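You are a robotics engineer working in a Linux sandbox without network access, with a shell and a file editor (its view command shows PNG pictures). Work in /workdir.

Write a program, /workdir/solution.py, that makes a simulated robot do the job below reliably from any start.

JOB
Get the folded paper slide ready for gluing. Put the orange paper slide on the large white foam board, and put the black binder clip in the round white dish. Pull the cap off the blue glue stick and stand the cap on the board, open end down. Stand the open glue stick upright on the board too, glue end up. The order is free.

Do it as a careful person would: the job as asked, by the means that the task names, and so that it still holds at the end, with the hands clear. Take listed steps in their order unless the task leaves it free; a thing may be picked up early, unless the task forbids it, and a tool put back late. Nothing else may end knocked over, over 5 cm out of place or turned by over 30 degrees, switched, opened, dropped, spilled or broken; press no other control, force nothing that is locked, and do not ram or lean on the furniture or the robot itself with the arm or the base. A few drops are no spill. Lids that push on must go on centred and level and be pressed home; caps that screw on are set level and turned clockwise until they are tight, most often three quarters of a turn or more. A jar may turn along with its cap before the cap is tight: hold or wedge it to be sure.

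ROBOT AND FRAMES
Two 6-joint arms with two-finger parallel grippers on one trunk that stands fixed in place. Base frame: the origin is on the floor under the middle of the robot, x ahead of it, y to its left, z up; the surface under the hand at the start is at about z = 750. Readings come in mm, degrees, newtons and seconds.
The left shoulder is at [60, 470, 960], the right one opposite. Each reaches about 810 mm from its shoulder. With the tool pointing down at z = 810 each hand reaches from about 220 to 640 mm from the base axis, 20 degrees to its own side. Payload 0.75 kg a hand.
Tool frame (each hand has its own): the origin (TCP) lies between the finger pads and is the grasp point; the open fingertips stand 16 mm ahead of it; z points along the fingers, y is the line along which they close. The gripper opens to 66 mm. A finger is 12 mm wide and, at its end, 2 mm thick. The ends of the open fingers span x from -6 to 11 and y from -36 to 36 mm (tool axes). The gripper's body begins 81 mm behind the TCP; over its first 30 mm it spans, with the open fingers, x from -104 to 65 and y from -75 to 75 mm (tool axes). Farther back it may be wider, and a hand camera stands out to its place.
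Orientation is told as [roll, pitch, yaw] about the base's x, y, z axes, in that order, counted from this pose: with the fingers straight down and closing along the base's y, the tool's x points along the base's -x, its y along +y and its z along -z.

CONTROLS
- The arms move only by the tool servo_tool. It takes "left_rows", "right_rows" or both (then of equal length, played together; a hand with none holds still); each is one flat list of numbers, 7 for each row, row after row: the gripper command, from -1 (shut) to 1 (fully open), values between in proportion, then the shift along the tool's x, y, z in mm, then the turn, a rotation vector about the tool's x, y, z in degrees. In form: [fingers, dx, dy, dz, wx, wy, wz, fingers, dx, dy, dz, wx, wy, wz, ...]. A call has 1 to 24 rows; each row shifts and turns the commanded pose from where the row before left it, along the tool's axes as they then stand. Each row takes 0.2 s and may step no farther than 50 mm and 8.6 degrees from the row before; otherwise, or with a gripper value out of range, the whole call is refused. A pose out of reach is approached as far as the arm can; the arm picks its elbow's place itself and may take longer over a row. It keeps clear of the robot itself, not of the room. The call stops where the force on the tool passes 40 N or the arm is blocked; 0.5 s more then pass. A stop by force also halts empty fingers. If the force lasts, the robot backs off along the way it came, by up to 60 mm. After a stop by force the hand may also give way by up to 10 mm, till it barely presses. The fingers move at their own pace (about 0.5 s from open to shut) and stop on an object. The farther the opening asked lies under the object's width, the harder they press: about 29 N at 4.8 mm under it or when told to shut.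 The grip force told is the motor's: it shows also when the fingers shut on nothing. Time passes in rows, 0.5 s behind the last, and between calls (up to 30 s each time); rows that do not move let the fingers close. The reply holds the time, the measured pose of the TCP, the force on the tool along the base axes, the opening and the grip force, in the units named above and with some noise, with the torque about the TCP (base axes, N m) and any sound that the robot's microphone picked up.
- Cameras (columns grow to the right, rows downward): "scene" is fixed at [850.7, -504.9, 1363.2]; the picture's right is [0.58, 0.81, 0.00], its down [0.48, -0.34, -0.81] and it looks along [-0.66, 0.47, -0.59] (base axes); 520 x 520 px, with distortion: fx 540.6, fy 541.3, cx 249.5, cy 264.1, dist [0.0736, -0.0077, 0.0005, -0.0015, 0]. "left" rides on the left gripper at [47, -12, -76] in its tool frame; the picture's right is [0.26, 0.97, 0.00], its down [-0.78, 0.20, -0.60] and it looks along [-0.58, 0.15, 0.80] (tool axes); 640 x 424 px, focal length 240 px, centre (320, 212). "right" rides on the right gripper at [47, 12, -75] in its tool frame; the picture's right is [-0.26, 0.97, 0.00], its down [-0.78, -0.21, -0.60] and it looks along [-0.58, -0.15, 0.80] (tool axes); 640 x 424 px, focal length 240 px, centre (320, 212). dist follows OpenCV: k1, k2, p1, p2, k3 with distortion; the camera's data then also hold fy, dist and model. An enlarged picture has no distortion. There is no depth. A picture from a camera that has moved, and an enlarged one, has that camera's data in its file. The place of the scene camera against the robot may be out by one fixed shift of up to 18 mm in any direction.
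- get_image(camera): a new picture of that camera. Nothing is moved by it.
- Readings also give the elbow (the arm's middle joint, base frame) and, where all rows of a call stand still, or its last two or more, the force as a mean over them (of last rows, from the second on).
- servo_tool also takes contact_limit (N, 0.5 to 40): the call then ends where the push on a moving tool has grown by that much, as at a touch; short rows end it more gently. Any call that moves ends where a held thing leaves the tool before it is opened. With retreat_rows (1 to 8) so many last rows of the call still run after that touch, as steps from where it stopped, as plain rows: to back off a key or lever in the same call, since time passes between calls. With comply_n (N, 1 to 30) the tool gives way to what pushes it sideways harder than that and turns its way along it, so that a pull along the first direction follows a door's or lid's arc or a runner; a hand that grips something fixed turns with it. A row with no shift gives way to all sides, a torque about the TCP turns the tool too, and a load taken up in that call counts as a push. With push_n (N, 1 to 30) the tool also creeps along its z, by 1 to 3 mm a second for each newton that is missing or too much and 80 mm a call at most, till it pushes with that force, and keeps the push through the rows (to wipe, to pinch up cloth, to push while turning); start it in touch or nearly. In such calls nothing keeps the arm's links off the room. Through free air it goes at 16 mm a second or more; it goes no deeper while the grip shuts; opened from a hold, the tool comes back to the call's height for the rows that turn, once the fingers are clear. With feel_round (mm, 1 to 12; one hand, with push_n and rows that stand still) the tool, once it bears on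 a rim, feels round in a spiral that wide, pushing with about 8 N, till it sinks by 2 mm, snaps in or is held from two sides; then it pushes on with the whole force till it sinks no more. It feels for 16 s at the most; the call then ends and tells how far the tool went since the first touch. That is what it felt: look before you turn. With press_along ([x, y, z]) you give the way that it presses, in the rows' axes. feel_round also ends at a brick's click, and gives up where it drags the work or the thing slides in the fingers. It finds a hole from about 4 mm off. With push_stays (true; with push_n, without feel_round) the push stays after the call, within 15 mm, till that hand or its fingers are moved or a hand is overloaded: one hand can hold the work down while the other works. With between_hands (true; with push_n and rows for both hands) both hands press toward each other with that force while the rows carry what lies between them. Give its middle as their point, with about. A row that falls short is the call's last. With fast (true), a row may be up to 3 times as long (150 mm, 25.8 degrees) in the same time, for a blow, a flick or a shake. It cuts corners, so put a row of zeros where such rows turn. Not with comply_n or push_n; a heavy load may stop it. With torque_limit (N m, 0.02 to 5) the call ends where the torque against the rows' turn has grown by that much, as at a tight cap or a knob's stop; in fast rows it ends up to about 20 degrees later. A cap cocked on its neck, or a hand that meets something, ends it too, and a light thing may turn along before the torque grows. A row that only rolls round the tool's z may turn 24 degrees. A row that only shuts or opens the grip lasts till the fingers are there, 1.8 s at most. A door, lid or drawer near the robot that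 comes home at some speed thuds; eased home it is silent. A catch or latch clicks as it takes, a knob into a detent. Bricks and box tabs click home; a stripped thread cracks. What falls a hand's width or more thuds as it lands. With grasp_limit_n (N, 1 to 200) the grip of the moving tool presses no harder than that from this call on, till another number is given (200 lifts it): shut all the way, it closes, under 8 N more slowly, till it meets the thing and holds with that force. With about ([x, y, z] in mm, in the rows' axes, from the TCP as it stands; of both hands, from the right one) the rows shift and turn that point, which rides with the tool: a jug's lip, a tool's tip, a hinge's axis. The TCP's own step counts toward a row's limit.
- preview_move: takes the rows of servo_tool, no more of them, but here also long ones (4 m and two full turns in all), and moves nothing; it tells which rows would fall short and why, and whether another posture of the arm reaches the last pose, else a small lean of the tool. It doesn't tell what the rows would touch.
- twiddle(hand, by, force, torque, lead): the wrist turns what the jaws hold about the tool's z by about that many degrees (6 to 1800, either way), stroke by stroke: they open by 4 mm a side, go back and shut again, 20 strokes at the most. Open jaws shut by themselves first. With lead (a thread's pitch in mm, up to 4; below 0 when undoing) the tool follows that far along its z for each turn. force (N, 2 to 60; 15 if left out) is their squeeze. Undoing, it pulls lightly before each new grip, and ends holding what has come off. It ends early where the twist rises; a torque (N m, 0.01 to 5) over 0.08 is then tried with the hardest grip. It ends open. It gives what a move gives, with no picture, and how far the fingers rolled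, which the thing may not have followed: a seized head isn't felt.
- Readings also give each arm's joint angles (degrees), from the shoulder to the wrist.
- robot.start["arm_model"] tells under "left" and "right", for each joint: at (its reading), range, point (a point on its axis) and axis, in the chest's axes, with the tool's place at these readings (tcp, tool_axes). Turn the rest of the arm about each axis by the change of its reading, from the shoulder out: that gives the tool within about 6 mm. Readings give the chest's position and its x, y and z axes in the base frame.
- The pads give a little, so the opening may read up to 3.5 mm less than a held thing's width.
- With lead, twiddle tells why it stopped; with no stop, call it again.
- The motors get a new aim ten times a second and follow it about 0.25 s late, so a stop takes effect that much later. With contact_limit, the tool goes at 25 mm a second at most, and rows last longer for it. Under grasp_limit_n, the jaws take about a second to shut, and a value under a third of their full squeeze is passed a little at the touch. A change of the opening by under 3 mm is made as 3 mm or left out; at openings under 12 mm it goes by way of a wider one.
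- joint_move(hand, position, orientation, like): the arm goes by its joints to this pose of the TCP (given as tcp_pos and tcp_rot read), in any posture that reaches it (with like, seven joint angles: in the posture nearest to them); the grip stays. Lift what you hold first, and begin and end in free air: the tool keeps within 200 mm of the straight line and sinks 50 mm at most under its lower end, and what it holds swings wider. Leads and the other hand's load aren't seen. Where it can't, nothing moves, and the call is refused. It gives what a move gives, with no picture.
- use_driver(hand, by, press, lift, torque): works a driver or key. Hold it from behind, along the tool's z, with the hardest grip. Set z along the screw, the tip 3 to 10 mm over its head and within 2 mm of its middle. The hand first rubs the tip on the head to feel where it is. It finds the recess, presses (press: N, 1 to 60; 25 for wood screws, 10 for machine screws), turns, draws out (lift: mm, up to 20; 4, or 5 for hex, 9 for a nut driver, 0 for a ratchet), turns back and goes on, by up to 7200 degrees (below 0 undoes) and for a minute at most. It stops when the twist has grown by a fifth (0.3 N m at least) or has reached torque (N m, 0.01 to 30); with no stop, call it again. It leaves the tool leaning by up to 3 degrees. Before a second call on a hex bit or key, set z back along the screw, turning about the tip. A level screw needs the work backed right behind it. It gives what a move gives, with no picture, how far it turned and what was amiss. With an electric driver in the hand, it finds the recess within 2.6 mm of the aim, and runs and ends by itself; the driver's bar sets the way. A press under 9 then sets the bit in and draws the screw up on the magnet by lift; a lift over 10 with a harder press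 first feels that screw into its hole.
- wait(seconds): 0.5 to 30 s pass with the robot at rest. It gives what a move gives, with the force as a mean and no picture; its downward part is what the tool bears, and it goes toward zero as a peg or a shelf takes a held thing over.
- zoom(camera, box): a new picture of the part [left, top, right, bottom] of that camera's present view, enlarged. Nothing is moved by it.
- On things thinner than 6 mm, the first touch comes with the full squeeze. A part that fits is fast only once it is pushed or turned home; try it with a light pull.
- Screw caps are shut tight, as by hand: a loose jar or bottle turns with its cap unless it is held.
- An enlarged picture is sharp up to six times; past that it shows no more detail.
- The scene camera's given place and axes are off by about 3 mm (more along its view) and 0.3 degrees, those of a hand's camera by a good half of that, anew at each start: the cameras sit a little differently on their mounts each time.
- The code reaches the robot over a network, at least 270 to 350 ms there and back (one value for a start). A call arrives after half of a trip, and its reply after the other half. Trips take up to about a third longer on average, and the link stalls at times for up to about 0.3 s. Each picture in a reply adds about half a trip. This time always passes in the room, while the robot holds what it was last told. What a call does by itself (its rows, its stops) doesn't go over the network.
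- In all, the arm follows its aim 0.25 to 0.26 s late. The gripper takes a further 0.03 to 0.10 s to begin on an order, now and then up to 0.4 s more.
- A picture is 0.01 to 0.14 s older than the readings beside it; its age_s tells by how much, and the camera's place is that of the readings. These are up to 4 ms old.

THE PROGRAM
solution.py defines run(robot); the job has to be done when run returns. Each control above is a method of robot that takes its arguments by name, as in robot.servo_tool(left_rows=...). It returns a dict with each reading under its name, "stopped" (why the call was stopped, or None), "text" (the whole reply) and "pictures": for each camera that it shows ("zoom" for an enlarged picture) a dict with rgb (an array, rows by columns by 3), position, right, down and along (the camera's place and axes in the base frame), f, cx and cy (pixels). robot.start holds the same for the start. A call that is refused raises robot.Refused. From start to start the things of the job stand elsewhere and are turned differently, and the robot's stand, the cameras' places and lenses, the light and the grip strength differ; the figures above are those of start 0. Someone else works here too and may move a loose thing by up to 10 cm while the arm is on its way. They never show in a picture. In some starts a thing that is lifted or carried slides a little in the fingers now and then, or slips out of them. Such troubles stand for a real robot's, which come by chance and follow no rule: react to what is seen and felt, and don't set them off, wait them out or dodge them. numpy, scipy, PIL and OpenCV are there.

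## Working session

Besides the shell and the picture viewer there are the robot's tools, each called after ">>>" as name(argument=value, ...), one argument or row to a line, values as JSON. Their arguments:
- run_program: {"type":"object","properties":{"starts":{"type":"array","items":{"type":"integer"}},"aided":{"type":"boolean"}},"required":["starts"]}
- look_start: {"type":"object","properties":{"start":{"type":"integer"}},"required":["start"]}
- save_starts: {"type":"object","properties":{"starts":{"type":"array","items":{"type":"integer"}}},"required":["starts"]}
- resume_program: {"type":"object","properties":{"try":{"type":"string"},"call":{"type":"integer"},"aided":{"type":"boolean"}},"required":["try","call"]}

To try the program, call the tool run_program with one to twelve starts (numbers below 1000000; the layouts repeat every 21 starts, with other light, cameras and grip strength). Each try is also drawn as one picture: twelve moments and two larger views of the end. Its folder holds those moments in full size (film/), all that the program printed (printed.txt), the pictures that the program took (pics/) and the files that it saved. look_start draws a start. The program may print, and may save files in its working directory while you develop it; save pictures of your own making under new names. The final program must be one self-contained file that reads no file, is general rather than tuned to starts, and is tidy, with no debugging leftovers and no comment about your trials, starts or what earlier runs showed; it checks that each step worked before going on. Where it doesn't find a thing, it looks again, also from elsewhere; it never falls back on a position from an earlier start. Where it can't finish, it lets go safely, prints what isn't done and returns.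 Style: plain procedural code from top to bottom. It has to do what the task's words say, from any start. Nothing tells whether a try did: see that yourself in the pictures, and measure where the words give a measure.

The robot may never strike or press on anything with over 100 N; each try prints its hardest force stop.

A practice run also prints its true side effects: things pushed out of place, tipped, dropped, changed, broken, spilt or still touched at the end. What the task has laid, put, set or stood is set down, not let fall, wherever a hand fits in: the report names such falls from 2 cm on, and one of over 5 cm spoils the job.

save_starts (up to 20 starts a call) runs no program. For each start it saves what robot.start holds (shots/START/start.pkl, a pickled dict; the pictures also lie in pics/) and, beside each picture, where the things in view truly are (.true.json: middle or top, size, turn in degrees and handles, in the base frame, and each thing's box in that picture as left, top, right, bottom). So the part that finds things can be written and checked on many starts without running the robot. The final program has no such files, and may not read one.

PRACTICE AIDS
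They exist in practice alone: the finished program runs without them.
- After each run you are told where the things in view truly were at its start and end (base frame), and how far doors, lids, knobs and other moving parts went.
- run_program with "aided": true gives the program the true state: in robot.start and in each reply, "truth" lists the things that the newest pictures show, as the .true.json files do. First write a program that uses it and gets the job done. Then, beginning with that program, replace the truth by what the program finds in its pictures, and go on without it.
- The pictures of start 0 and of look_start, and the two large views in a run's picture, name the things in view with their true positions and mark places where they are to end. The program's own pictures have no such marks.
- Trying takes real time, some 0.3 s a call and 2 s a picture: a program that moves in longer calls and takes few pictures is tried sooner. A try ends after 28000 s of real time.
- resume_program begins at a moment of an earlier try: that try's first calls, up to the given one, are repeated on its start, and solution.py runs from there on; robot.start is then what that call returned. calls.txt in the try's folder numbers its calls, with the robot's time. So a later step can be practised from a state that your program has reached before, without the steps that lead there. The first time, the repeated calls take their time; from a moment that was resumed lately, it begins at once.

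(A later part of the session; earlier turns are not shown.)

>>> run_program(
  starts=[3003,3025,3047,3069,3091,3113,3135,3157],
)

```text
start 3003: the program ran to its end; ended at 474 s after 247 calls; force stops 0; side effects: none; picture: runs/023_start3003/film.png
truly, at the start (base frame, mm): paper slide middle [506.0, 63.0, 761.0], its own corners [[450.0, 108.0, 758.0], [435.0, 73.0, 758.0], [544.0, 32.0, 750.0], [555.0, 57.0, 750.0]], 75% lying open; foam base board top [320.0, 200.0, 755.0], turned -90.0 degrees; binder clip middle [502.0, -120.0, 758.0], turned -15.0 degrees; ramekin middle [345.0, -339.0, 773.0], turned -60.0 degrees; glue stick middle [380.0, -30.0, 791.0], turned -90.0 degrees; foam base board middle [320.0, 200.0, 752.0], turned -90.0 degrees; glue stick cap middle [380.0, -30.0, 822.0], turned -90.0 degrees; blue glue stick knob middle [380.0, -30.0, 756.0], turned to -0.0 degrees (shut 0.0, open 720.0); black binder clip upper wire middle [508.0, -122.0, 766.0], turned to -0.0 degrees (shut 0.0, open 160.0); black binder clip jaw middle [500.0, -119.0, 758.0], turned to -0.0 degrees (shut 0.0, open 38.0); paper swim ring middle [435.0, -315.0, 750.0], its own corners [[424.0, -304.0, 750.0], [424.0, -326.0, 750.0], [446.0, -326.0, 750.0], [446.0, -304.0, 750.0]], 100% lying open; black binder clip lower wire middle [514.0, -123.0, 751.0], turned to -0.0 degrees (shut 0.0, open 160.0); paper swim ring middle [430.0, -385.0, 750.0], its own corners [[419.0, -374.0, 750.0], [419.0, -396.0, 750.0], [441.0, -396.0, 750.0], [441.0, -374.0, 750.0]], 100% lying open; wooden parasol stand middle [500.0, -345.0, 763.0], turned -90.0 degrees; paper pool middle [618.0, 285.0, 767.0], turned -80.0 degrees; paper swim ring middle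 [543.0, -102.0, 750.0], its own corners [[532.0, -91.0, 750.0], [532.0, -113.0, 750.0], [554.0, -113.0, 750.0], [554.0, -91.0, 750.0]], 100% lying open
truly, at the end (base frame, mm): paper slide middle [331.0, 251.0, 766.0], its own corners [[272.0, 292.0, 763.0], [260.0, 256.0, 763.0], [371.0, 222.0, 755.0], [380.0, 249.0, 755.0]], 74% lying open; foam base board top [321.0, 200.0, 755.0], turned -90.0 degrees; binder clip middle [349.0, -338.0, 766.0], turned -13.0 degrees; ramekin middle [347.0, -339.0, 773.0], turned -59.0 degrees; glue stick middle [325.0, 121.0, 796.0], turned -89.0 degrees; black binder clip upper wire middle [355.0, -339.0, 774.0], turned to -0.0 degrees (shut 0.0, open 160.0); black binder clip jaw middle [347.0, -337.0, 766.0], turned to -0.0 degrees (shut 0.0, open 38.0); black binder clip lower wire middle [360.0, -340.0, 759.0], turned to -0.0 degrees (shut 0.0, open 160.0); paper swim ring middle [430.0, -385.0, 750.0], its own corners [[419.0, -374.0, 750.0], [419.0, -396.0, 750.0], [441.0, -396.0, 750.0], [441.0, -374.0, 750.0]], 100% lying open; paper swim ring middle [435.0, -315.0, 750.0], its own corners [[424.0, -304.0, 750.0], [424.0, -326.0, 750.0], [446.0, -326.0, 750.0], [446.0, -304.0, 750.0]], 100% lying open; wooden parasol stand middle [500.0, -345.0, 763.0], turned -90.0 degrees; craft paper sheet middle [512.0, 485.0, 750.0], its own corners [[411.0, 564.0, 750.0], [403.0, 417.0, 750.0], [613.0, 406.0, 750.0], [621.0, 553.0, 750.0]], 100% lying open; foam base board middle [321.0, 200.0, 752.0], turned -90.0 degrees; glue stick cap middle [320.0, 170.0, 766.0], turned -89.0 degrees; blue glue stick glue middle [325.0, 121.0, 805.0], slid to 0.0 (shut 0.0, open 8.0); hot glue rod middle [647.0, -502.0, 868.0], slid to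 0.0 (shut 0.0, open 45.0)
truly, parts that move: blue glue stick knob turns from 0 (shut) to 720 (open) degrees: -0 at the start, -0 to 0.2 on the way, 0.2 at the end; black binder clip upper wire turns from 0 (shut) to 160 (open) degrees: -0 at the start, -0 to -0 on the way, -0 at the end; black binder clip jaw turns from 0 (shut) to 38 (open) degrees: -0 at the start, -0 to -0 on the way, -0 at the end; black binder clip lower wire turns from 0 (shut) to 160 (open) degrees: -0 at the start, -0 to 0.1 on the way, -0 at the end; hot glue rod slides from 0 (shut) to 45 (open) mm: 0 at the start, 0 to 0 on the way, 0 at the end; glue gun switch slides from 0 (shut) to 8 (open) mm: 0 at the start, 0 to 0 on the way, 0 at the end; glue gun trigger slides from 0 (shut) to 10 (open) mm: -0 at the start, -0 to -0 on the way, -0 at the end; blue glue stick glue slides from 0 (shut) to 8 (open) mm: 0 at the start, 0 to 0 on the way, 0 at the end
all done

start 3025: the program ran to its end; ended at 485 s after 264 calls; force stops 0; side effects: none; picture: runs/023_start3025/film.png
truly, at the start (base frame, mm): paper slide middle [556.0, 13.0, 761.0], its own corners [[500.0, 58.0, 758.0], [485.0, 23.0, 758.0], [594.0, -18.0, 750.0], [605.0, 7.0, 750.0]], 75% lying open; foam base board top [370.0, 150.0, 755.0], turned -90.0 degrees; binder clip middle [580.0, -67.0, 758.0], turned 158.0 degrees; ramekin middle [344.0, -186.0, 773.0], turned 91.0 degrees; glue stick middle [430.0, -80.0, 791.0], turned -90.0 degrees; foam base board middle [370.0, 150.0, 752.0], turned -90.0 degrees; glue stick cap middle [430.0, -80.0, 822.0], turned -90.0 degrees; blue glue stick knob middle [430.0, -80.0, 756.0], turned to -0.0 degrees (shut 0.0, open 720.0); black binder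 clip upper wire middle [574.0, -65.0, 766.0], turned to -0.0 degrees (shut 0.0, open 160.0); black binder clip lower wire middle [569.0, -63.0, 751.0], turned to -0.0 degrees (shut 0.0, open 160.0); black binder clip jaw middle [582.0, -68.0, 758.0], turned to -0.0 degrees (shut 0.0, open 38.0); paper pool middle [668.0, 235.0, 767.0], turned -80.0 degrees; paper air bed middle [596.0, -148.0, 750.0], its own corners [[580.0, -143.0, 750.0], [586.0, -162.0, 750.0], [616.0, -151.0, 750.0], [610.0, -133.0, 750.0]], 100% lying open; paper swim ring middle [593.0, -152.0, 750.0], its own corners [[582.0, -141.0, 750.0], [582.0, -163.0, 750.0], [604.0, -163.0, 750.0], [604.0, -141.0, 750.0]], 100% lying open
truly, at the end (base frame, mm): paper slide middle [378.0, 197.0, 765.0], its own corners [[319.0, 237.0, 763.0], [307.0, 201.0, 763.0], [419.0, 168.0, 755.0], [428.0, 194.0, 755.0]], 74% lying open; foam base board top [370.0, 149.0, 755.0], turned -90.0 degrees; binder clip middle [337.0, -190.0, 766.0], turned 166.0 degrees; ramekin middle [344.0, -186.0, 773.0], turned 91.0 degrees; glue stick middle [370.0, 67.0, 796.0], turned -70.0 degrees; paper swim ring middle [480.0, -435.0, 750.0], its own corners [[469.0, -424.0, 750.0], [469.0, -446.0, 750.0], [491.0, -446.0, 750.0], [491.0, -424.0, 750.0]], 100% lying open; paper swim ring middle [485.0, -365.0, 750.0], its own corners [[474.0, -354.0, 750.0], [474.0, -376.0, 750.0], [496.0, -376.0, 750.0], [496.0, -354.0, 750.0]], 100% lying open; black binder clip upper wire middle [331.0, -188.0, 774.0], turned to -0.0 degrees (shut 0.0, open 160.0); black binder clip jaw middle [339.0, -190.0, 766.0], turned to -0.0 degrees (shut 0.0, open 38.0); black binder clip lower wire middle [326.0, -187.0, 759.0], turned to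 -0.0 degrees (shut 0.0, open 160.0); wooden parasol stand middle [550.0, -395.0, 763.0], turned -90.0 degrees; craft paper sheet middle [562.0, 435.0, 750.0], its own corners [[461.0, 514.0, 750.0], [453.0, 367.0, 750.0], [663.0, 356.0, 750.0], [671.0, 503.0, 750.0]], 100% lying open; foam base board middle [370.0, 149.0, 752.0], turned -90.0 degrees; glue stick cap middle [372.0, 121.0, 766.0], turned -70.0 degrees; craft paper sheet middle [565.0, 605.0, 750.0], its own corners [[458.0, 675.0, 751.0], [463.0, 527.0, 750.0], [673.0, 535.0, 750.0], [667.0, 683.0, 750.0]], 100% lying open; blue glue stick glue middle [370.0, 67.0, 805.0], slid to 0.0 (shut 0.0, open 8.0)
truly, parts that move: blue glue stick knob turns from 0 (shut) to 720 (open) degrees: -0 at the start, -0 to -0 on the way, 0 at the end; black binder clip upper wire turns from 0 (shut) to 160 (open) degrees: -0 at the start, -0 to -0 on the way, -0 at the end; black binder clip lower wire turns from 0 (shut) to 160 (open) degrees: -0 at the start, -0 to 0.1 on the way, -0 at the end; black binder clip jaw turns from 0 (shut) to 38 (open) degrees: -0 at the start, -0 to -0 on the way, -0 at the end; blue glue stick glue slides from 0 (shut) to 8 (open) mm: 0 at the start, 0 to 0 on the way, 0 at the end
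all done

start 3047: the program ran to its end; ended at 489 s after 258 calls; force stops 0; side effects: none; picture: runs/023_start3047/film.png
truly, at the start (base frame, mm): paper slide middle [506.0, 63.0, 761.0], its own corners [[450.0, 108.0, 758.0], [435.0, 73.0, 758.0], [544.0, 32.0, 750.0], [555.0, 57.0, 750.0]], 75% lying open; foam base board top [320.0, 200.0, 755.0], turned -90.0 degrees; binder clip middle [499.0, -121.0, 758.0], turned -96.0 degrees; ramekin middle [275.0, -128.0, 773.0], turned 122.0 degrees; glue stick middle [380.0, -30.0, 791.0], turned -90.0 degrees; glue stick cap middle [380.0, -30.0, 822.0], turned -90.0 degrees; blue glue stick knob middle [380.0, -30.0, 756.0], turned to -0.0 degrees (shut 0.0, open 720.0); black binder clip upper wire middle [498.0, -128.0, 766.0], turned to -0.0 degrees (shut 0.0, open 160.0); black binder clip jaw middle [499.0, -119.0, 758.0], turned to -0.0 degrees (shut 0.0, open 38.0); foam base board middle [320.0, 200.0, 752.0], turned -90.0 degrees; paper swim ring middle [543.0, -102.0, 750.0], its own corners [[532.0, -91.0, 750.0], [532.0, -113.0, 750.0], [554.0, -113.0, 750.0], [554.0, -91.0, 750.0]], 100% lying open; paper air bed middle [546.0, -98.0, 750.0], its own corners [[530.0, -93.0, 750.0], [536.0, -112.0, 750.0], [566.0, -101.0, 750.0], [560.0, -83.0, 750.0]], 100% lying open; paper swim ring middle [435.0, -315.0, 750.0], its own corners [[424.0, -304.0, 750.0], [424.0, -326.0, 750.0], [446.0, -326.0, 750.0], [446.0, -304.0, 750.0]], 100% lying open; wooden parasol stand middle [500.0, -345.0, 763.0], turned -90.0 degrees; paper parasol middle [612.0, -126.0, 774.0], turned -75.0 degrees; paper swim ring middle [430.0, -385.0, 750.0], its own corners [[419.0, -374.0, 750.0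], [419.0, -396.0, 750.0], [441.0, -396.0, 750.0], [441.0, -374.0, 750.0]], 100% lying open
truly, at the end (base frame, mm): paper slide middle [333.0, 248.0, 765.0], its own corners [[274.0, 289.0, 763.0], [262.0, 252.0, 763.0], [373.0, 220.0, 755.0], [383.0, 246.0, 755.0]], 74% lying open; foam base board top [320.0, 200.0, 755.0], turned -90.0 degrees; binder clip middle [275.0, -128.0, 766.0], turned -96.0 degrees; ramekin middle [275.0, -128.0, 773.0], turned 122.0 degrees; glue stick middle [322.0, 119.0, 796.0], turned -90.0 degrees; paper swim ring middle [430.0, -385.0, 750.0], its own corners [[419.0, -374.0, 750.0], [419.0, -396.0, 750.0], [441.0, -396.0, 750.0], [441.0, -374.0, 750.0]], 100% lying open; paper swim ring middle [435.0, -315.0, 750.0], its own corners [[424.0, -304.0, 750.0], [424.0, -326.0, 750.0], [446.0, -326.0, 750.0], [446.0, -304.0, 750.0]], 100% lying open; wooden parasol stand middle [500.0, -345.0, 763.0], turned -90.0 degrees; craft paper sheet middle [512.0, 485.0, 750.0], its own corners [[411.0, 564.0, 750.0], [403.0, 417.0, 750.0], [613.0, 405.0, 750.0], [621.0, 553.0, 750.0]], 100% lying open; foam base board middle [320.0, 200.0, 752.0], turned -90.0 degrees; glue stick cap middle [317.0, 175.0, 766.0], turned -88.0 degrees; blue glue stick glue middle [322.0, 119.0, 805.0], slid to 0.0 (shut 0.0, open 8.0); black binder clip upper wire middle [274.0, -134.0, 774.0], turned to -0.0 degrees (shut 0.0, open 160.0); black binder clip jaw middle [275.0, -126.0, 766.0], turned to -0.0 degrees (shut 0.0, open 38.0); hot glue rod middle [647.0, -502.0, 868.0], slid to 0.0 (shut 0.0, open 45.0); blue glue stick knob middle [322.0, 119.0, 761.0], turned to 1.2 degrees (shut 0.0, open 720.0)
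truly, parts that move: blue glue stick knob turns from 0 (shut) to 720 (open) degrees: -0 at the start, -0 to 1.2 on the way, 1.2 at the end; black binder clip upper wire turns from 0 (shut) to 160 (open) degrees: -0 at the start, -0 to -0 on the way, -0 at the end; black binder clip jaw turns from 0 (shut) to 38 (open) degrees: -0 at the start, -0 to -0 on the way, -0 at the end; black binder clip lower wire turns from 0 (shut) to 160 (open) degrees: -0 at the start, -0 to 0.1 on the way, 0 at the end; hot glue rod slides from 0 (shut) to 45 (open) mm: 0 at the start, 0 to 0 on the way, 0 at the end; glue gun switch slides from 0 (shut) to 8 (open) mm: 0 at the start, 0 to 0 on the way, 0 at the end; glue gun trigger slides from 0 (shut) to 10 (open) mm: -0 at the start, -0 to -0 on the way, -0 at the end; blue glue stick glue slides from 0 (shut) to 8 (open) mm: 0 at the start, 0 to 0 on the way, 0 at the end
all done

start 3069: the program ran to its end; ended at 594 s after 308 calls; force stops 0; side effects: none; picture: runs/023_start3069/film.png
truly, at the start (base frame, mm): paper slide middle [506.0, 113.0, 761.0], its own corners [[450.0, 158.0, 758.0], [435.0, 123.0, 758.0], [544.0, 82.0, 750.0], [555.0, 107.0, 750.0]], 75% lying open; foam base board top [320.0, 250.0, 755.0], turned -90.0 degrees; binder clip middle [504.0, 51.0, 758.0], turned 115.0 degrees; ramekin middle [426.0, -148.0, 773.0], turned 105.0 degrees; glue stick middle [380.0, 20.0, 791.0], turned -90.0 degrees; glue stick cap middle [380.0, 20.0, 822.0], turned -90.0 degrees; blue glue stick knob middle [380.0, 20.0, 756.0], turned to -0.0 degrees (shut 0.0, open 720.0); foam base board middle [320.0, 250.0, 752.0], turned -90.0 degrees; black binder clip upper wire middle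 [501.0, 57.0, 766.0], turned to -0.0 degrees (shut 0.0, open 160.0); black binder clip jaw middle [505.0, 49.0, 758.0], turned to -0.0 degrees (shut 0.0, open 38.0); paper swim ring middle [543.0, -52.0, 750.0], its own corners [[532.0, -41.0, 750.0], [532.0, -63.0, 750.0], [554.0, -63.0, 750.0], [554.0, -41.0, 750.0]], 100% lying open; black binder clip lower wire middle [499.0, 62.0, 751.0], turned to -0.0 degrees (shut 0.0, open 160.0); paper air bed middle [546.0, -48.0, 750.0], its own corners [[530.0, -43.0, 750.0], [536.0, -62.0, 750.0], [566.0, -51.0, 750.0], [560.0, -33.0, 750.0]], 100% lying open; paper swim ring middle [435.0, -265.0, 750.0], its own corners [[424.0, -254.0, 750.0], [424.0, -276.0, 750.0], [446.0, -276.0, 750.0], [446.0, -254.0, 750.0]], 100% lying open; paper parasol middle [612.0, -76.0, 774.0], turned -75.0 degrees; wooden parasol stand middle [500.0, -295.0, 763.0], turned -90.0 degrees
truly, at the end (base frame, mm): paper slide middle [332.0, 301.0, 766.0], its own corners [[274.0, 342.0, 763.0], [261.0, 306.0, 763.0], [372.0, 272.0, 755.0], [381.0, 298.0, 755.0]], 74% lying open; foam base board top [321.0, 250.0, 755.0], turned -90.0 degrees; binder clip middle [431.0, -143.0, 766.0], turned 114.0 degrees; ramekin middle [428.0, -145.0, 773.0], turned 104.0 degrees; glue stick middle [326.0, 168.0, 796.0], turned -87.0 degrees; paper swim ring middle [430.0, -335.0, 750.0], its own corners [[419.0, -324.0, 750.0], [419.0, -346.0, 750.0], [441.0, -346.0, 750.0], [441.0, -324.0, 750.0]], 100% lying open; foam base board middle [321.0, 250.0, 752.0], turned -90.0 degrees; glue stick cap middle [320.0, 220.0, 766.0], turned -91.0 degrees; blue glue stick glue middle [326.0, 168.0, 805.0], slid to 0.0 (shut 0.0, open 8.0); paper swim ring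 middle [435.0, -265.0, 750.0], its own corners [[424.0, -254.0, 750.0], [424.0, -276.0, 750.0], [446.0, -276.0, 750.0], [446.0, -254.0, 750.0]], 100% lying open; craft paper sheet middle [512.0, 535.0, 750.0], its own corners [[411.0, 614.0, 750.0], [403.0, 467.0, 750.0], [613.0, 455.0, 750.0], [621.0, 603.0, 750.0]], 100% lying open; wooden parasol stand middle [500.0, -295.0, 763.0], turned -90.0 degrees; blue glue stick knob middle [326.0, 168.0, 761.0], turned to 0.0 degrees (shut 0.0, open 720.0); hot glue rod middle [647.0, -452.0, 868.0], slid to 0.0 (shut 0.0, open 45.0); glue gun switch middle [653.0, -491.0, 889.0], slid to 0.0 (shut 0.0, open 8.0); hot glue gun middle [660.0, -540.0, 818.0], turned -82.0 degrees
truly, parts that move: blue glue stick knob turns from 0 (shut) to 720 (open) degrees: -0 at the start, -0 to -0 on the way, 0 at the end; black binder clip upper wire turns from 0 (shut) to 160 (open) degrees: -0 at the start, -0 to -0 on the way, -0 at the end; black binder clip jaw turns from 0 (shut) to 38 (open) degrees: -0 at the start, -0 to -0 on the way, -0 at the end; black binder clip lower wire turns from 0 (shut) to 160 (open) degrees: -0 at the start, -0 to 0.1 on the way, -0 at the end; hot glue rod slides from 0 (shut) to 45 (open) mm: 0 at the start, 0 to 0 on the way, 0 at the end; glue gun switch slides from 0 (shut) to 8 (open) mm: 0 at the start, 0 to 0 on the way, 0 at the end; glue gun trigger slides from 0 (shut) to 10 (open) mm: -0 at the start, -0 to -0 on the way, -0 at the end; blue glue stick glue slides from 0 (shut) to 8 (open) mm: 0 at the start, 0 to 0 on the way, 0 at the end
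all done

start 3091: the program ran to its end; ended at 503 s after 266 calls; force stops 0; side effects: none; picture: runs/023_start3091/film.png
truly, at the start (base frame, mm): paper slide middle [506.0, 63.0, 761.0], its own corners [[450.0, 108.0, 758.0], [435.0, 73.0, 758.0], [544.0, 32.0, 750.0], [555.0, 57.0, 750.0]], 75% lying open; foam base board top [320.0, 200.0, 755.0], turned -90.0 degrees; binder clip middle [498.0, -108.0, 758.0], turned 118.0 degrees; ramekin middle [250.0, -193.0, 773.0], turned 51.0 degrees; glue stick middle [380.0, -30.0, 791.0], turned -90.0 degrees; glue stick cap middle [380.0, -30.0, 822.0], turned -90.0 degrees; foam base board middle [320.0, 200.0, 752.0], turned -90.0 degrees; blue glue stick knob middle [380.0, -30.0, 756.0], turned to -0.0 degrees (shut 0.0, open 720.0); black binder clip upper wire middle [495.0, -102.0, 766.0], turned to -0.0 degrees (shut 0.0, open 160.0); black binder clip jaw middle [499.0, -110.0, 758.0], turned to -0.0 degrees (shut 0.0, open 38.0); black binder clip lower wire middle [492.0, -97.0, 751.0], turned to -0.0 degrees (shut 0.0, open 160.0); paper swim ring middle [543.0, -102.0, 750.0], its own corners [[532.0, -91.0, 750.0], [532.0, -113.0, 750.0], [554.0, -113.0, 750.0], [554.0, -91.0, 750.0]], 100% lying open; paper air bed middle [546.0, -98.0, 750.0], its own corners [[530.0, -93.0, 750.0], [536.0, -112.0, 750.0], [566.0, -101.0, 750.0], [560.0, -83.0, 750.0]], 100% lying open; paper swim ring middle [435.0, -315.0, 750.0], its own corners [[424.0, -304.0, 750.0], [424.0, -326.0, 750.0], [446.0, -326.0, 750.0], [446.0, -304.0, 750.0]], 100% lying open; paper pool middle [618.0, 285.0, 767.0], turned -80.0 degrees
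truly, at the end (base frame, mm): paper slide middle [327.0, 251.0, 766.0], its own corners [[269.0, 292.0, 763.0], [255.0, 256.0, 763.0], [366.0, 221.0, 755.0], [376.0, 247.0, 755.0]], 74% lying open; foam base board top [320.0, 200.0, 755.0], turned -90.0 degrees; binder clip middle [253.0, -199.0, 766.0], turned 118.0 degrees; ramekin middle [250.0, -193.0, 773.0], turned 51.0 degrees; glue stick middle [324.0, 118.0, 796.0], turned -88.0 degrees; paper swim ring middle [430.0, -385.0, 750.0], its own corners [[419.0, -374.0, 750.0], [419.0, -396.0, 750.0], [441.0, -396.0, 750.0], [441.0, -374.0, 750.0]], 100% lying open; paper swim ring middle [435.0, -315.0, 750.0], its own corners [[424.0, -304.0, 750.0], [424.0, -326.0, 750.0], [446.0, -326.0, 750.0], [446.0, -304.0, 750.0]], 100% lying open; black binder clip upper wire middle [250.0, -193.0, 774.0], turned to -0.0 degrees (shut 0.0, open 160.0); black binder clip jaw middle [254.0, -200.0, 766.0], turned to -0.0 degrees (shut 0.0, open 38.0); craft paper sheet middle [512.0, 485.0, 750.0], its own corners [[411.0, 564.0, 750.0], [403.0, 417.0, 750.0], [613.0, 406.0, 750.0], [621.0, 553.0, 750.0]], 100% lying open; foam base board middle [320.0, 200.0, 752.0], turned -90.0 degrees; wooden parasol stand middle [500.0, -345.0, 763.0], turned -90.0 degrees; black binder clip lower wire middle [248.0, -188.0, 759.0], turned to 0.0 degrees (shut 0.0, open 160.0); glue stick cap middle [323.0, 168.0, 766.0], turned -90.0 degrees; blue glue stick glue middle [324.0, 118.0, 805.0], slid to 0.0 (shut 0.0, open 8.0); blue glue stick knob middle [324.0, 118.0, 761.0], turned to 0.0 degrees (shut 0.0, open 720.0)
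truly, parts that move: blue glue stick knob turns from 0 (shut) to 720 (open) degrees: -0 at the start, -0 to -0 on the way, 0 at the end; black binder clip upper wire turns from 0 (shut) to 160 (open) degrees: -0 at the start, -0 to -0 on the way, -0 at the end; black binder clip jaw turns from 0 (shut) to 38 (open) degrees: -0 at the start, -0 to -0 on the way, -0 at the end; black binder clip lower wire turns from 0 (shut) to 160 (open) degrees: -0 at the start, -0 to 0.1 on the way, 0 at the end; hot glue rod slides from 0 (shut) to 45 (open) mm: 0 at the start, 0 to 0 on the way, 0 at the end; glue gun switch slides from 0 (shut) to 8 (open) mm: 0 at the start, 0 to 0 on the way, 0 at the end; glue gun trigger slides from 0 (shut) to 10 (open) mm: -0 at the start, -0 to -0 on the way, -0 at the end; blue glue stick glue slides from 0 (shut) to 8 (open) mm: 0 at the start, 0 to 0 on the way, 0 at the end
all done

start 3113: the program ran to its end; ended at 576 s after 317 calls; force stops 0; side effects: none; picture: runs/023_start3113/film.png
truly, at the start (base frame, mm): paper slide middle [506.0, 113.0, 761.0], its own corners [[450.0, 158.0, 758.0], [435.0, 123.0, 758.0], [544.0, 82.0, 750.0], [555.0, 107.0, 750.0]], 75% lying open; foam base board top [320.0, 250.0, 755.0], turned -90.0 degrees; binder clip middle [539.0, 49.0, 758.0], turned 157.0 degrees; ramekin middle [364.0, -102.0, 773.0], turned -32.0 degrees; glue stick middle [380.0, 20.0, 791.0], turned -90.0 degrees; glue stick cap middle [380.0, 20.0, 822.0], turned -90.0 degrees; blue glue stick knob middle [380.0, 20.0, 756.0], turned to -0.0 degrees (shut 0.0, open 720.0); paper swim ring middle [435.0, -265.0, 750.0], its own corners [[424.0, -254.0, 750.0], [424.0, -276.0, 750.0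], [446.0, -276.0, 750.0], [446.0, -254.0, 750.0]], 100% lying open; paper swim ring middle [543.0, -52.0, 750.0], its own corners [[532.0, -41.0, 750.0], [532.0, -63.0, 750.0], [554.0, -63.0, 750.0], [554.0, -41.0, 750.0]], 100% lying open; paper air bed middle [546.0, -48.0, 750.0], its own corners [[530.0, -43.0, 750.0], [536.0, -62.0, 750.0], [566.0, -51.0, 750.0], [560.0, -33.0, 750.0]], 100% lying open; black binder clip upper wire middle [533.0, 51.0, 766.0], turned to -0.0 degrees (shut 0.0, open 160.0); paper swim ring middle [430.0, -335.0, 750.0], its own corners [[419.0, -324.0, 750.0], [419.0, -346.0, 750.0], [441.0, -346.0, 750.0], [441.0, -324.0, 750.0]], 100% lying open; black binder clip jaw middle [541.0, 48.0, 758.0], turned to -0.0 degrees (shut 0.0, open 38.0); black binder clip lower wire middle [528.0, 54.0, 751.0], turned to -0.0 degrees (shut 0.0, open 160.0); foam base board middle [320.0, 250.0, 752.0], turned -90.0 degrees; paper parasol middle [612.0, -76.0, 774.0], turned -75.0 degrees
truly, at the end (base frame, mm): paper slide middle [330.0, 302.0, 766.0], its own corners [[272.0, 344.0, 763.0], [259.0, 308.0, 763.0], [370.0, 272.0, 755.0], [379.0, 299.0, 755.0]], 74% lying open; foam base board top [321.0, 250.0, 755.0], turned -90.0 degrees; binder clip middle [363.0, -101.0, 766.0], turned 157.0 degrees; ramekin middle [364.0, -102.0, 773.0], turned -32.0 degrees; glue stick middle [319.0, 171.0, 796.0], turned -89.0 degrees; paper swim ring middle [430.0, -335.0, 750.0], its own corners [[419.0, -324.0, 750.0], [419.0, -346.0, 750.0], [441.0, -346.0, 750.0], [441.0, -324.0, 750.0]], 100% lying open; foam base board middle [321.0, 250.0, 752.0], turned -90.0 degrees; glue stick cap middle [322.0, 225.0, 766.0], turned -90.0 degrees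; blue glue stick glue middle [319.0, 171.0, 805.0], slid to -0.0 (shut 0.0, open 8.0); paper swim ring middle [435.0, -265.0, 750.0], its own corners [[424.0, -254.0, 750.0], [424.0, -276.0, 750.0], [446.0, -276.0, 750.0], [446.0, -254.0, 750.0]], 100% lying open; wooden parasol stand middle [500.0, -295.0, 763.0], turned -90.0 degrees; craft paper sheet middle [512.0, 535.0, 750.0], its own corners [[411.0, 614.0, 750.0], [403.0, 467.0, 750.0], [613.0, 455.0, 750.0], [621.0, 603.0, 750.0]], 100% lying open; blue glue stick knob middle [319.0, 171.0, 761.0], turned to -0.0 degrees (shut 0.0, open 720.0); hot glue rod middle [647.0, -452.0, 868.0], slid to 0.0 (shut 0.0, open 45.0); glue gun switch middle [653.0, -491.0, 889.0], slid to 0.0 (shut 0.0, open 8.0); black binder clip upper wire middle [357.0, -99.0, 774.0], turned to -0.0 degrees (shut 0.0, open 160.0)
truly, parts that move: blue glue stick knob turns from 0 (shut) to 720 (open) degrees: -0 at the start, -0 to -0 on the way, -0 at the end; black binder clip upper wire turns from 0 (shut) to 160 (open) degrees: -0 at the start, -0 to -0 on the way, -0 at the end; black binder clip jaw turns from 0 (shut) to 38 (open) degrees: -0 at the start, -0 to -0 on the way, -0 at the end; black binder clip lower wire turns from 0 (shut) to 160 (open) degrees: -0 at the start, -0 to 0.1 on the way, 0 at the end; glue gun switch slides from 0 (shut) to 8 (open) mm: 0 at the start, 0 to 0 on the way, 0 at the end; hot glue rod slides from 0 (shut) to 45 (open) mm: 0 at the start, 0 to 0 on the way, 0 at the end; glue gun trigger slides from 0 (shut) to 10 (open) mm: -0 at the start, -0 to -0 on the way, -0 at the end; blue glue stick glue slides from 0 (shut) to 8 (open) mm: -0 at the start, -0 to -0 on the way, -0 at the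 end
all done

start 3135: the program ran to its end; ended at 545 s after 284 calls; force stops 0; side effects: none; picture: runs/023_start3135/film.png
truly, at the start (base frame, mm): paper slide middle [506.0, 113.0, 761.0], its own corners [[450.0, 158.0, 758.0], [435.0, 123.0, 758.0], [544.0, 82.0, 750.0], [555.0, 107.0, 750.0]], 75% lying open; foam base board top [320.0, 250.0, 755.0], turned -90.0 degrees; binder clip middle [519.0, 46.0, 758.0], turned -44.0 degrees; ramekin middle [405.0, -73.0, 773.0], turned -102.0 degrees; glue stick middle [380.0, 20.0, 791.0], turned -90.0 degrees; glue stick cap middle [380.0, 20.0, 822.0], turned -90.0 degrees; blue glue stick knob middle [380.0, 20.0, 756.0], turned to -0.0 degrees (shut 0.0, open 720.0); foam base board middle [320.0, 250.0, 752.0], turned -90.0 degrees; black binder clip upper wire middle [524.0, 41.0, 766.0], turned to -0.0 degrees (shut 0.0, open 160.0); black binder clip jaw middle [518.0, 47.0, 758.0], turned to -0.0 degrees (shut 0.0, open 38.0); paper swim ring middle [543.0, -52.0, 750.0], its own corners [[532.0, -41.0, 750.0], [532.0, -63.0, 750.0], [554.0, -63.0, 750.0], [554.0, -41.0, 750.0]], 100% lying open; paper air bed middle [546.0, -48.0, 750.0], its own corners [[530.0, -43.0, 750.0], [536.0, -62.0, 750.0], [566.0, -51.0, 750.0], [560.0, -33.0, 750.0]], 100% lying open; black binder clip lower wire middle [528.0, 38.0, 751.0], turned to -0.0 degrees (shut 0.0, open 160.0); paper swim ring middle [435.0, -265.0, 750.0], its own corners [[424.0, -254.0, 750.0], [424.0, -276.0, 750.0], [446.0, -276.0, 750.0], [446.0, -254.0, 750.0]], 100% lying open; paper parasol middle [612.0, -76.0, 774.0], turned -75.0 degrees; wooden parasol stand middle [500.0, -295.0, 763.0], turned -90.0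 degrees
truly, at the end (base frame, mm): paper slide middle [327.0, 298.0, 766.0], its own corners [[271.0, 342.0, 763.0], [256.0, 306.0, 763.0], [366.0, 266.0, 755.0], [377.0, 292.0, 755.0]], 73% lying open; foam base board top [321.0, 250.0, 755.0], turned -90.0 degrees; binder clip middle [411.0, -78.0, 766.0], turned -44.0 degrees; ramekin middle [405.0, -73.0, 773.0], turned -102.0 degrees; glue stick middle [323.0, 169.0, 796.0], turned -86.0 degrees; foam base board middle [321.0, 250.0, 752.0], turned -90.0 degrees; paper swim ring middle [430.0, -335.0, 750.0], its own corners [[419.0, -324.0, 750.0], [419.0, -346.0, 750.0], [441.0, -346.0, 750.0], [441.0, -324.0, 750.0]], 100% lying open; glue stick cap middle [321.0, 218.0, 766.0], turned -90.0 degrees; blue glue stick glue middle [323.0, 169.0, 805.0], slid to -0.0 (shut 0.0, open 8.0); paper swim ring middle [435.0, -265.0, 750.0], its own corners [[424.0, -254.0, 750.0], [424.0, -276.0, 750.0], [446.0, -276.0, 750.0], [446.0, -254.0, 750.0]], 100% lying open; craft paper sheet middle [512.0, 535.0, 750.0], its own corners [[411.0, 614.0, 750.0], [403.0, 467.0, 750.0], [613.0, 455.0, 750.0], [621.0, 603.0, 750.0]], 100% lying open; blue glue stick knob middle [323.0, 169.0, 761.0], turned to -0.0 degrees (shut 0.0, open 720.0); wooden parasol stand middle [500.0, -295.0, 763.0], turned -90.0 degrees; hot glue rod middle [647.0, -452.0, 868.0], slid to 0.0 (shut 0.0, open 45.0); glue gun switch middle [653.0, -491.0, 889.0], slid to 0.0 (shut 0.0, open 8.0); paper pool middle [619.0, 335.0, 767.0], turned -80.0 degrees
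truly, parts that move: blue glue stick knob turns from 0 (shut) to 720 (open) degrees: -0 at the start, -0 to -0 on the way, -0 at the end; black binder clip upper wire turns from 0 (shut) to 160 (open) degrees: -0 at the start, -0 to -0 on the way, -0 at the end; black binder clip jaw turns from 0 (shut) to 38 (open) degrees: -0 at the start, -0 to -0 on the way, -0 at the end; black binder clip lower wire turns from 0 (shut) to 160 (open) degrees: -0 at the start, -0 to 0.1 on the way, -0 at the end; hot glue rod slides from 0 (shut) to 45 (open) mm: 0 at the start, 0 to 0 on the way, 0 at the end; glue gun switch slides from 0 (shut) to 8 (open) mm: 0 at the start, 0 to 0 on the way, 0 at the end; glue gun trigger slides from 0 (shut) to 10 (open) mm: -0 at the start, -0 to -0 on the way, -0 at the end; blue glue stick glue slides from 0 (shut) to 8 (open) mm: -0 at the start, -0 to -0 on the way, -0 at the end
all done

start 3157: the program ran to its end; ended at 508 s after 251 calls; force stops 0; side effects: none; picture: runs/023_start3157/film.png
truly, at the start (base frame, mm): paper slide middle [506.0, 113.0, 761.0], its own corners [[450.0, 158.0, 758.0], [435.0, 123.0, 758.0], [544.0, 82.0, 750.0], [555.0, 107.0, 750.0]], 75% lying open; foam base board top [320.0, 250.0, 755.0], turned -90.0 degrees; binder clip middle [521.0, 27.0, 758.0], turned -78.0 degrees; ramekin middle [317.0, -243.0, 773.0], turned 88.0 degrees; glue stick middle [380.0, 20.0, 791.0], turned -90.0 degrees; glue stick cap middle [380.0, 20.0, 822.0], turned -90.0 degrees; blue glue stick knob middle [380.0, 20.0, 756.0], turned to -0.0 degrees (shut 0.0, open 720.0); black binder clip upper wire middle [522.0, 21.0, 766.0], turned to -0.0 degrees (shut 0.0, open 160.0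); black binder clip jaw middle [521.0, 29.0, 758.0], turned to -0.0 degrees (shut 0.0, open 38.0); paper swim ring middle [543.0, -52.0, 750.0], its own corners [[532.0, -41.0, 750.0], [532.0, -63.0, 750.0], [554.0, -63.0, 750.0], [554.0, -41.0, 750.0]], 100% lying open; black binder clip lower wire middle [523.0, 15.0, 751.0], turned to -0.0 degrees (shut 0.0, open 160.0); paper air bed middle [546.0, -48.0, 750.0], its own corners [[530.0, -43.0, 750.0], [536.0, -62.0, 750.0], [566.0, -51.0, 750.0], [560.0, -33.0, 750.0]], 100% lying open; paper swim ring middle [435.0, -265.0, 750.0], its own corners [[424.0, -254.0, 750.0], [424.0, -276.0, 750.0], [446.0, -276.0, 750.0], [446.0, -254.0, 750.0]], 100% lying open; wooden parasol stand middle [500.0, -295.0, 763.0], turned -90.0 degrees; paper parasol middle [612.0, -76.0, 774.0], turned -75.0 degrees; paper swim ring middle [430.0, -335.0, 750.0], its own corners [[419.0, -324.0, 750.0], [419.0, -346.0, 750.0], [441.0, -346.0, 750.0], [441.0, -324.0, 750.0]], 100% lying open
truly, at the end (base frame, mm): paper slide middle [329.0, 303.0, 766.0], its own corners [[271.0, 345.0, 763.0], [257.0, 309.0, 763.0], [368.0, 274.0, 755.0], [378.0, 300.0, 755.0]], 74% lying open; foam base board top [320.0, 250.0, 755.0], turned -90.0 degrees; binder clip middle [315.0, -251.0, 766.0], turned -85.0 degrees; ramekin middle [317.0, -243.0, 773.0], turned 88.0 degrees; glue stick middle [322.0, 169.0, 796.0], turned -89.0 degrees; black binder clip upper wire middle [316.0, -258.0, 774.0], turned to -0.0 degrees (shut 0.0, open 160.0); black binder clip jaw middle [315.0, -249.0, 766.0], turned to -0.0 degrees (shut 0.0, open 38.0); paper swim ring middle [430.0, -335.0, 750.0], its own corners [[419.0, -324.0, 750.0], [419.0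, -346.0, 750.0], [441.0, -346.0, 750.0], [441.0, -324.0, 750.0]], 100% lying open; foam base board middle [320.0, 250.0, 752.0], turned -90.0 degrees; glue stick cap middle [323.0, 218.0, 766.0], turned -89.0 degrees; blue glue stick glue middle [322.0, 169.0, 805.0], slid to 0.0 (shut 0.0, open 8.0); paper swim ring middle [435.0, -265.0, 750.0], its own corners [[424.0, -254.0, 750.0], [424.0, -276.0, 750.0], [446.0, -276.0, 750.0], [446.0, -254.0, 750.0]], 100% lying open; wooden parasol stand middle [500.0, -295.0, 763.0], turned -90.0 degrees; craft paper sheet middle [512.0, 535.0, 750.0], its own corners [[411.0, 614.0, 750.0], [403.0, 467.0, 750.0], [613.0, 456.0, 750.0], [621.0, 603.0, 750.0]], 100% lying open; blue glue stick knob middle [322.0, 169.0, 761.0], turned to 0.0 degrees (shut 0.0, open 720.0); hot glue rod middle [647.0, -452.0, 868.0], slid to 0.0 (shut 0.0, open 45.0)
truly, parts that move: blue glue stick knob turns from 0 (shut) to 720 (open) degrees: -0 at the start, -0 to -0 on the way, 0 at the end; black binder clip upper wire turns from 0 (shut) to 160 (open) degrees: -0 at the start, -0 to -0 on the way, -0 at the end; black binder clip jaw turns from 0 (shut) to 38 (open) degrees: -0 at the start, -0 to -0 on the way, -0 at the end; black binder clip lower wire turns from 0 (shut) to 160 (open) degrees: -0 at the start, -0 to 0.1 on the way, -0 at the end; hot glue rod slides from 0 (shut) to 45 (open) mm: 0 at the start, 0 to 0 on the way, 0 at the end; glue gun switch slides from 0 (shut) to 8 (open) mm: 0 at the start, 0 to 0 on the way, 0 at the end; glue gun trigger slides from 0 (shut) to 10 (open) mm: -0 at the start, -0 to -0 on the way, -0 at the end; blue glue stick glue slides from 0 (shut) to 8 (open) mm: 0 at the start, 0 to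 0 on the way, 0 at the end
all done
```

View /workdir/runs/023_start3135/film.png

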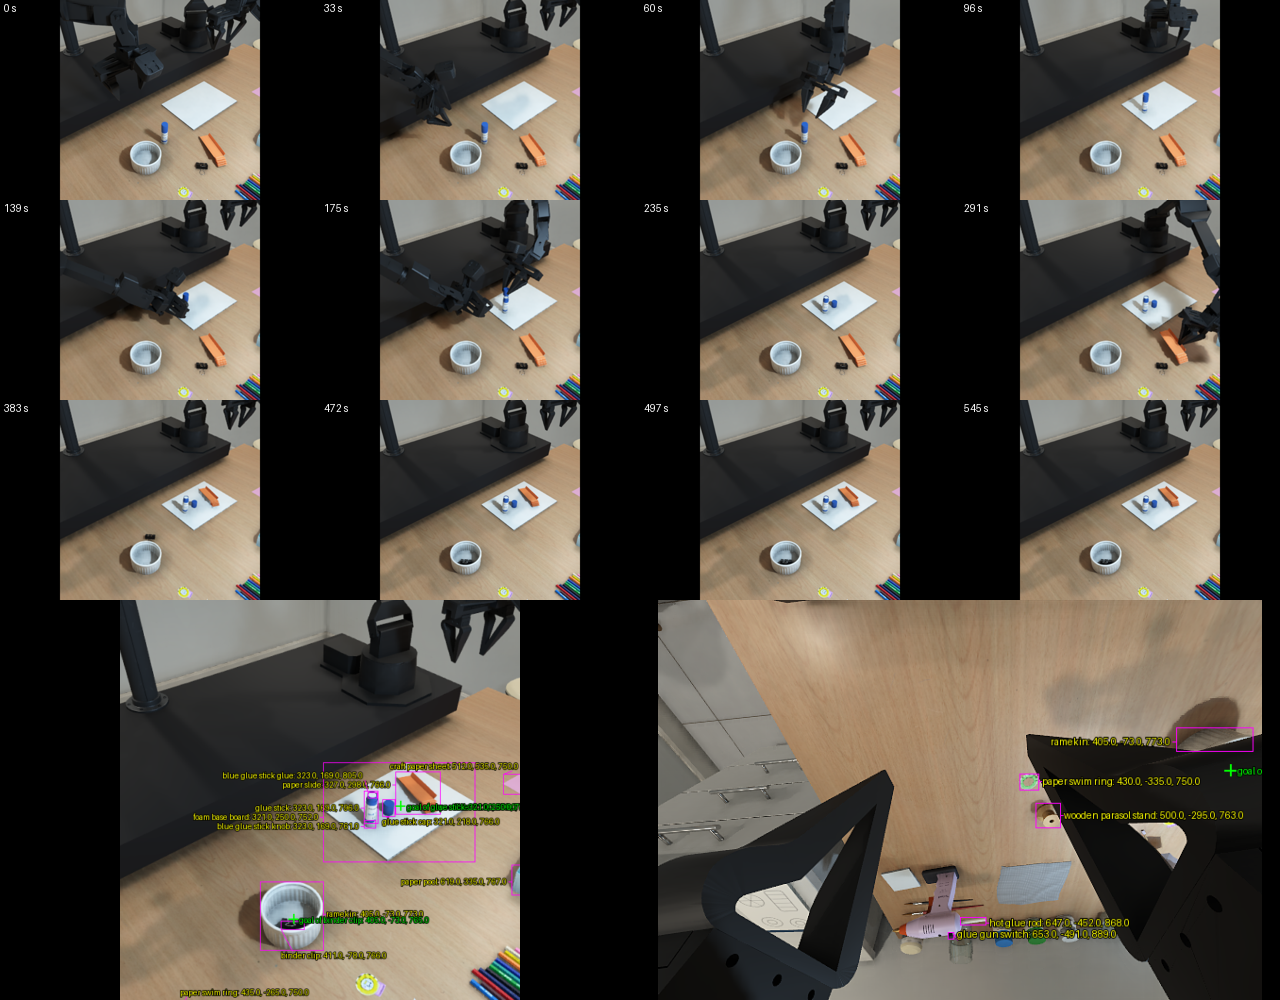

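```bash
cd /workdir; ls runs/023_start3135 runs/023_start3135/film; ls runs/023_start3135/pics | tail -8; for d in runs/023_*; do echo $d $(cat $d/printed.txt | tr '\n' '|'); done; du -sh runs; df -h . | tail -1
```

```text
runs/023_start3135:
calls.txt
film
film.png
pics
printed.txt
solution.py

runs/023_start3135/film:
00_0s.png
01_33s.png
02_60s.png
03_96s.png
04_139s.png
05_175s.png
06_235s.png
07_291s.png
08_383s.png
09_472s.png
10_497s.png
11_545s.png
315_left.json
315_left.png
317_scene.json
317_scene.png
319_right.json
319_right.png
321_right.json
321_right.png
runs/023_start3003 all done|
runs/023_start3025 all done|
runs/023_start3047 all done|
runs/023_start3069 all done|
runs/023_start3091 all done|
runs/023_start3113 all done|
runs/023_start3135 all done|
runs/023_start3157 all done|
8.5G	runs
/dev/vda        252G   11G   71G  14% /
```

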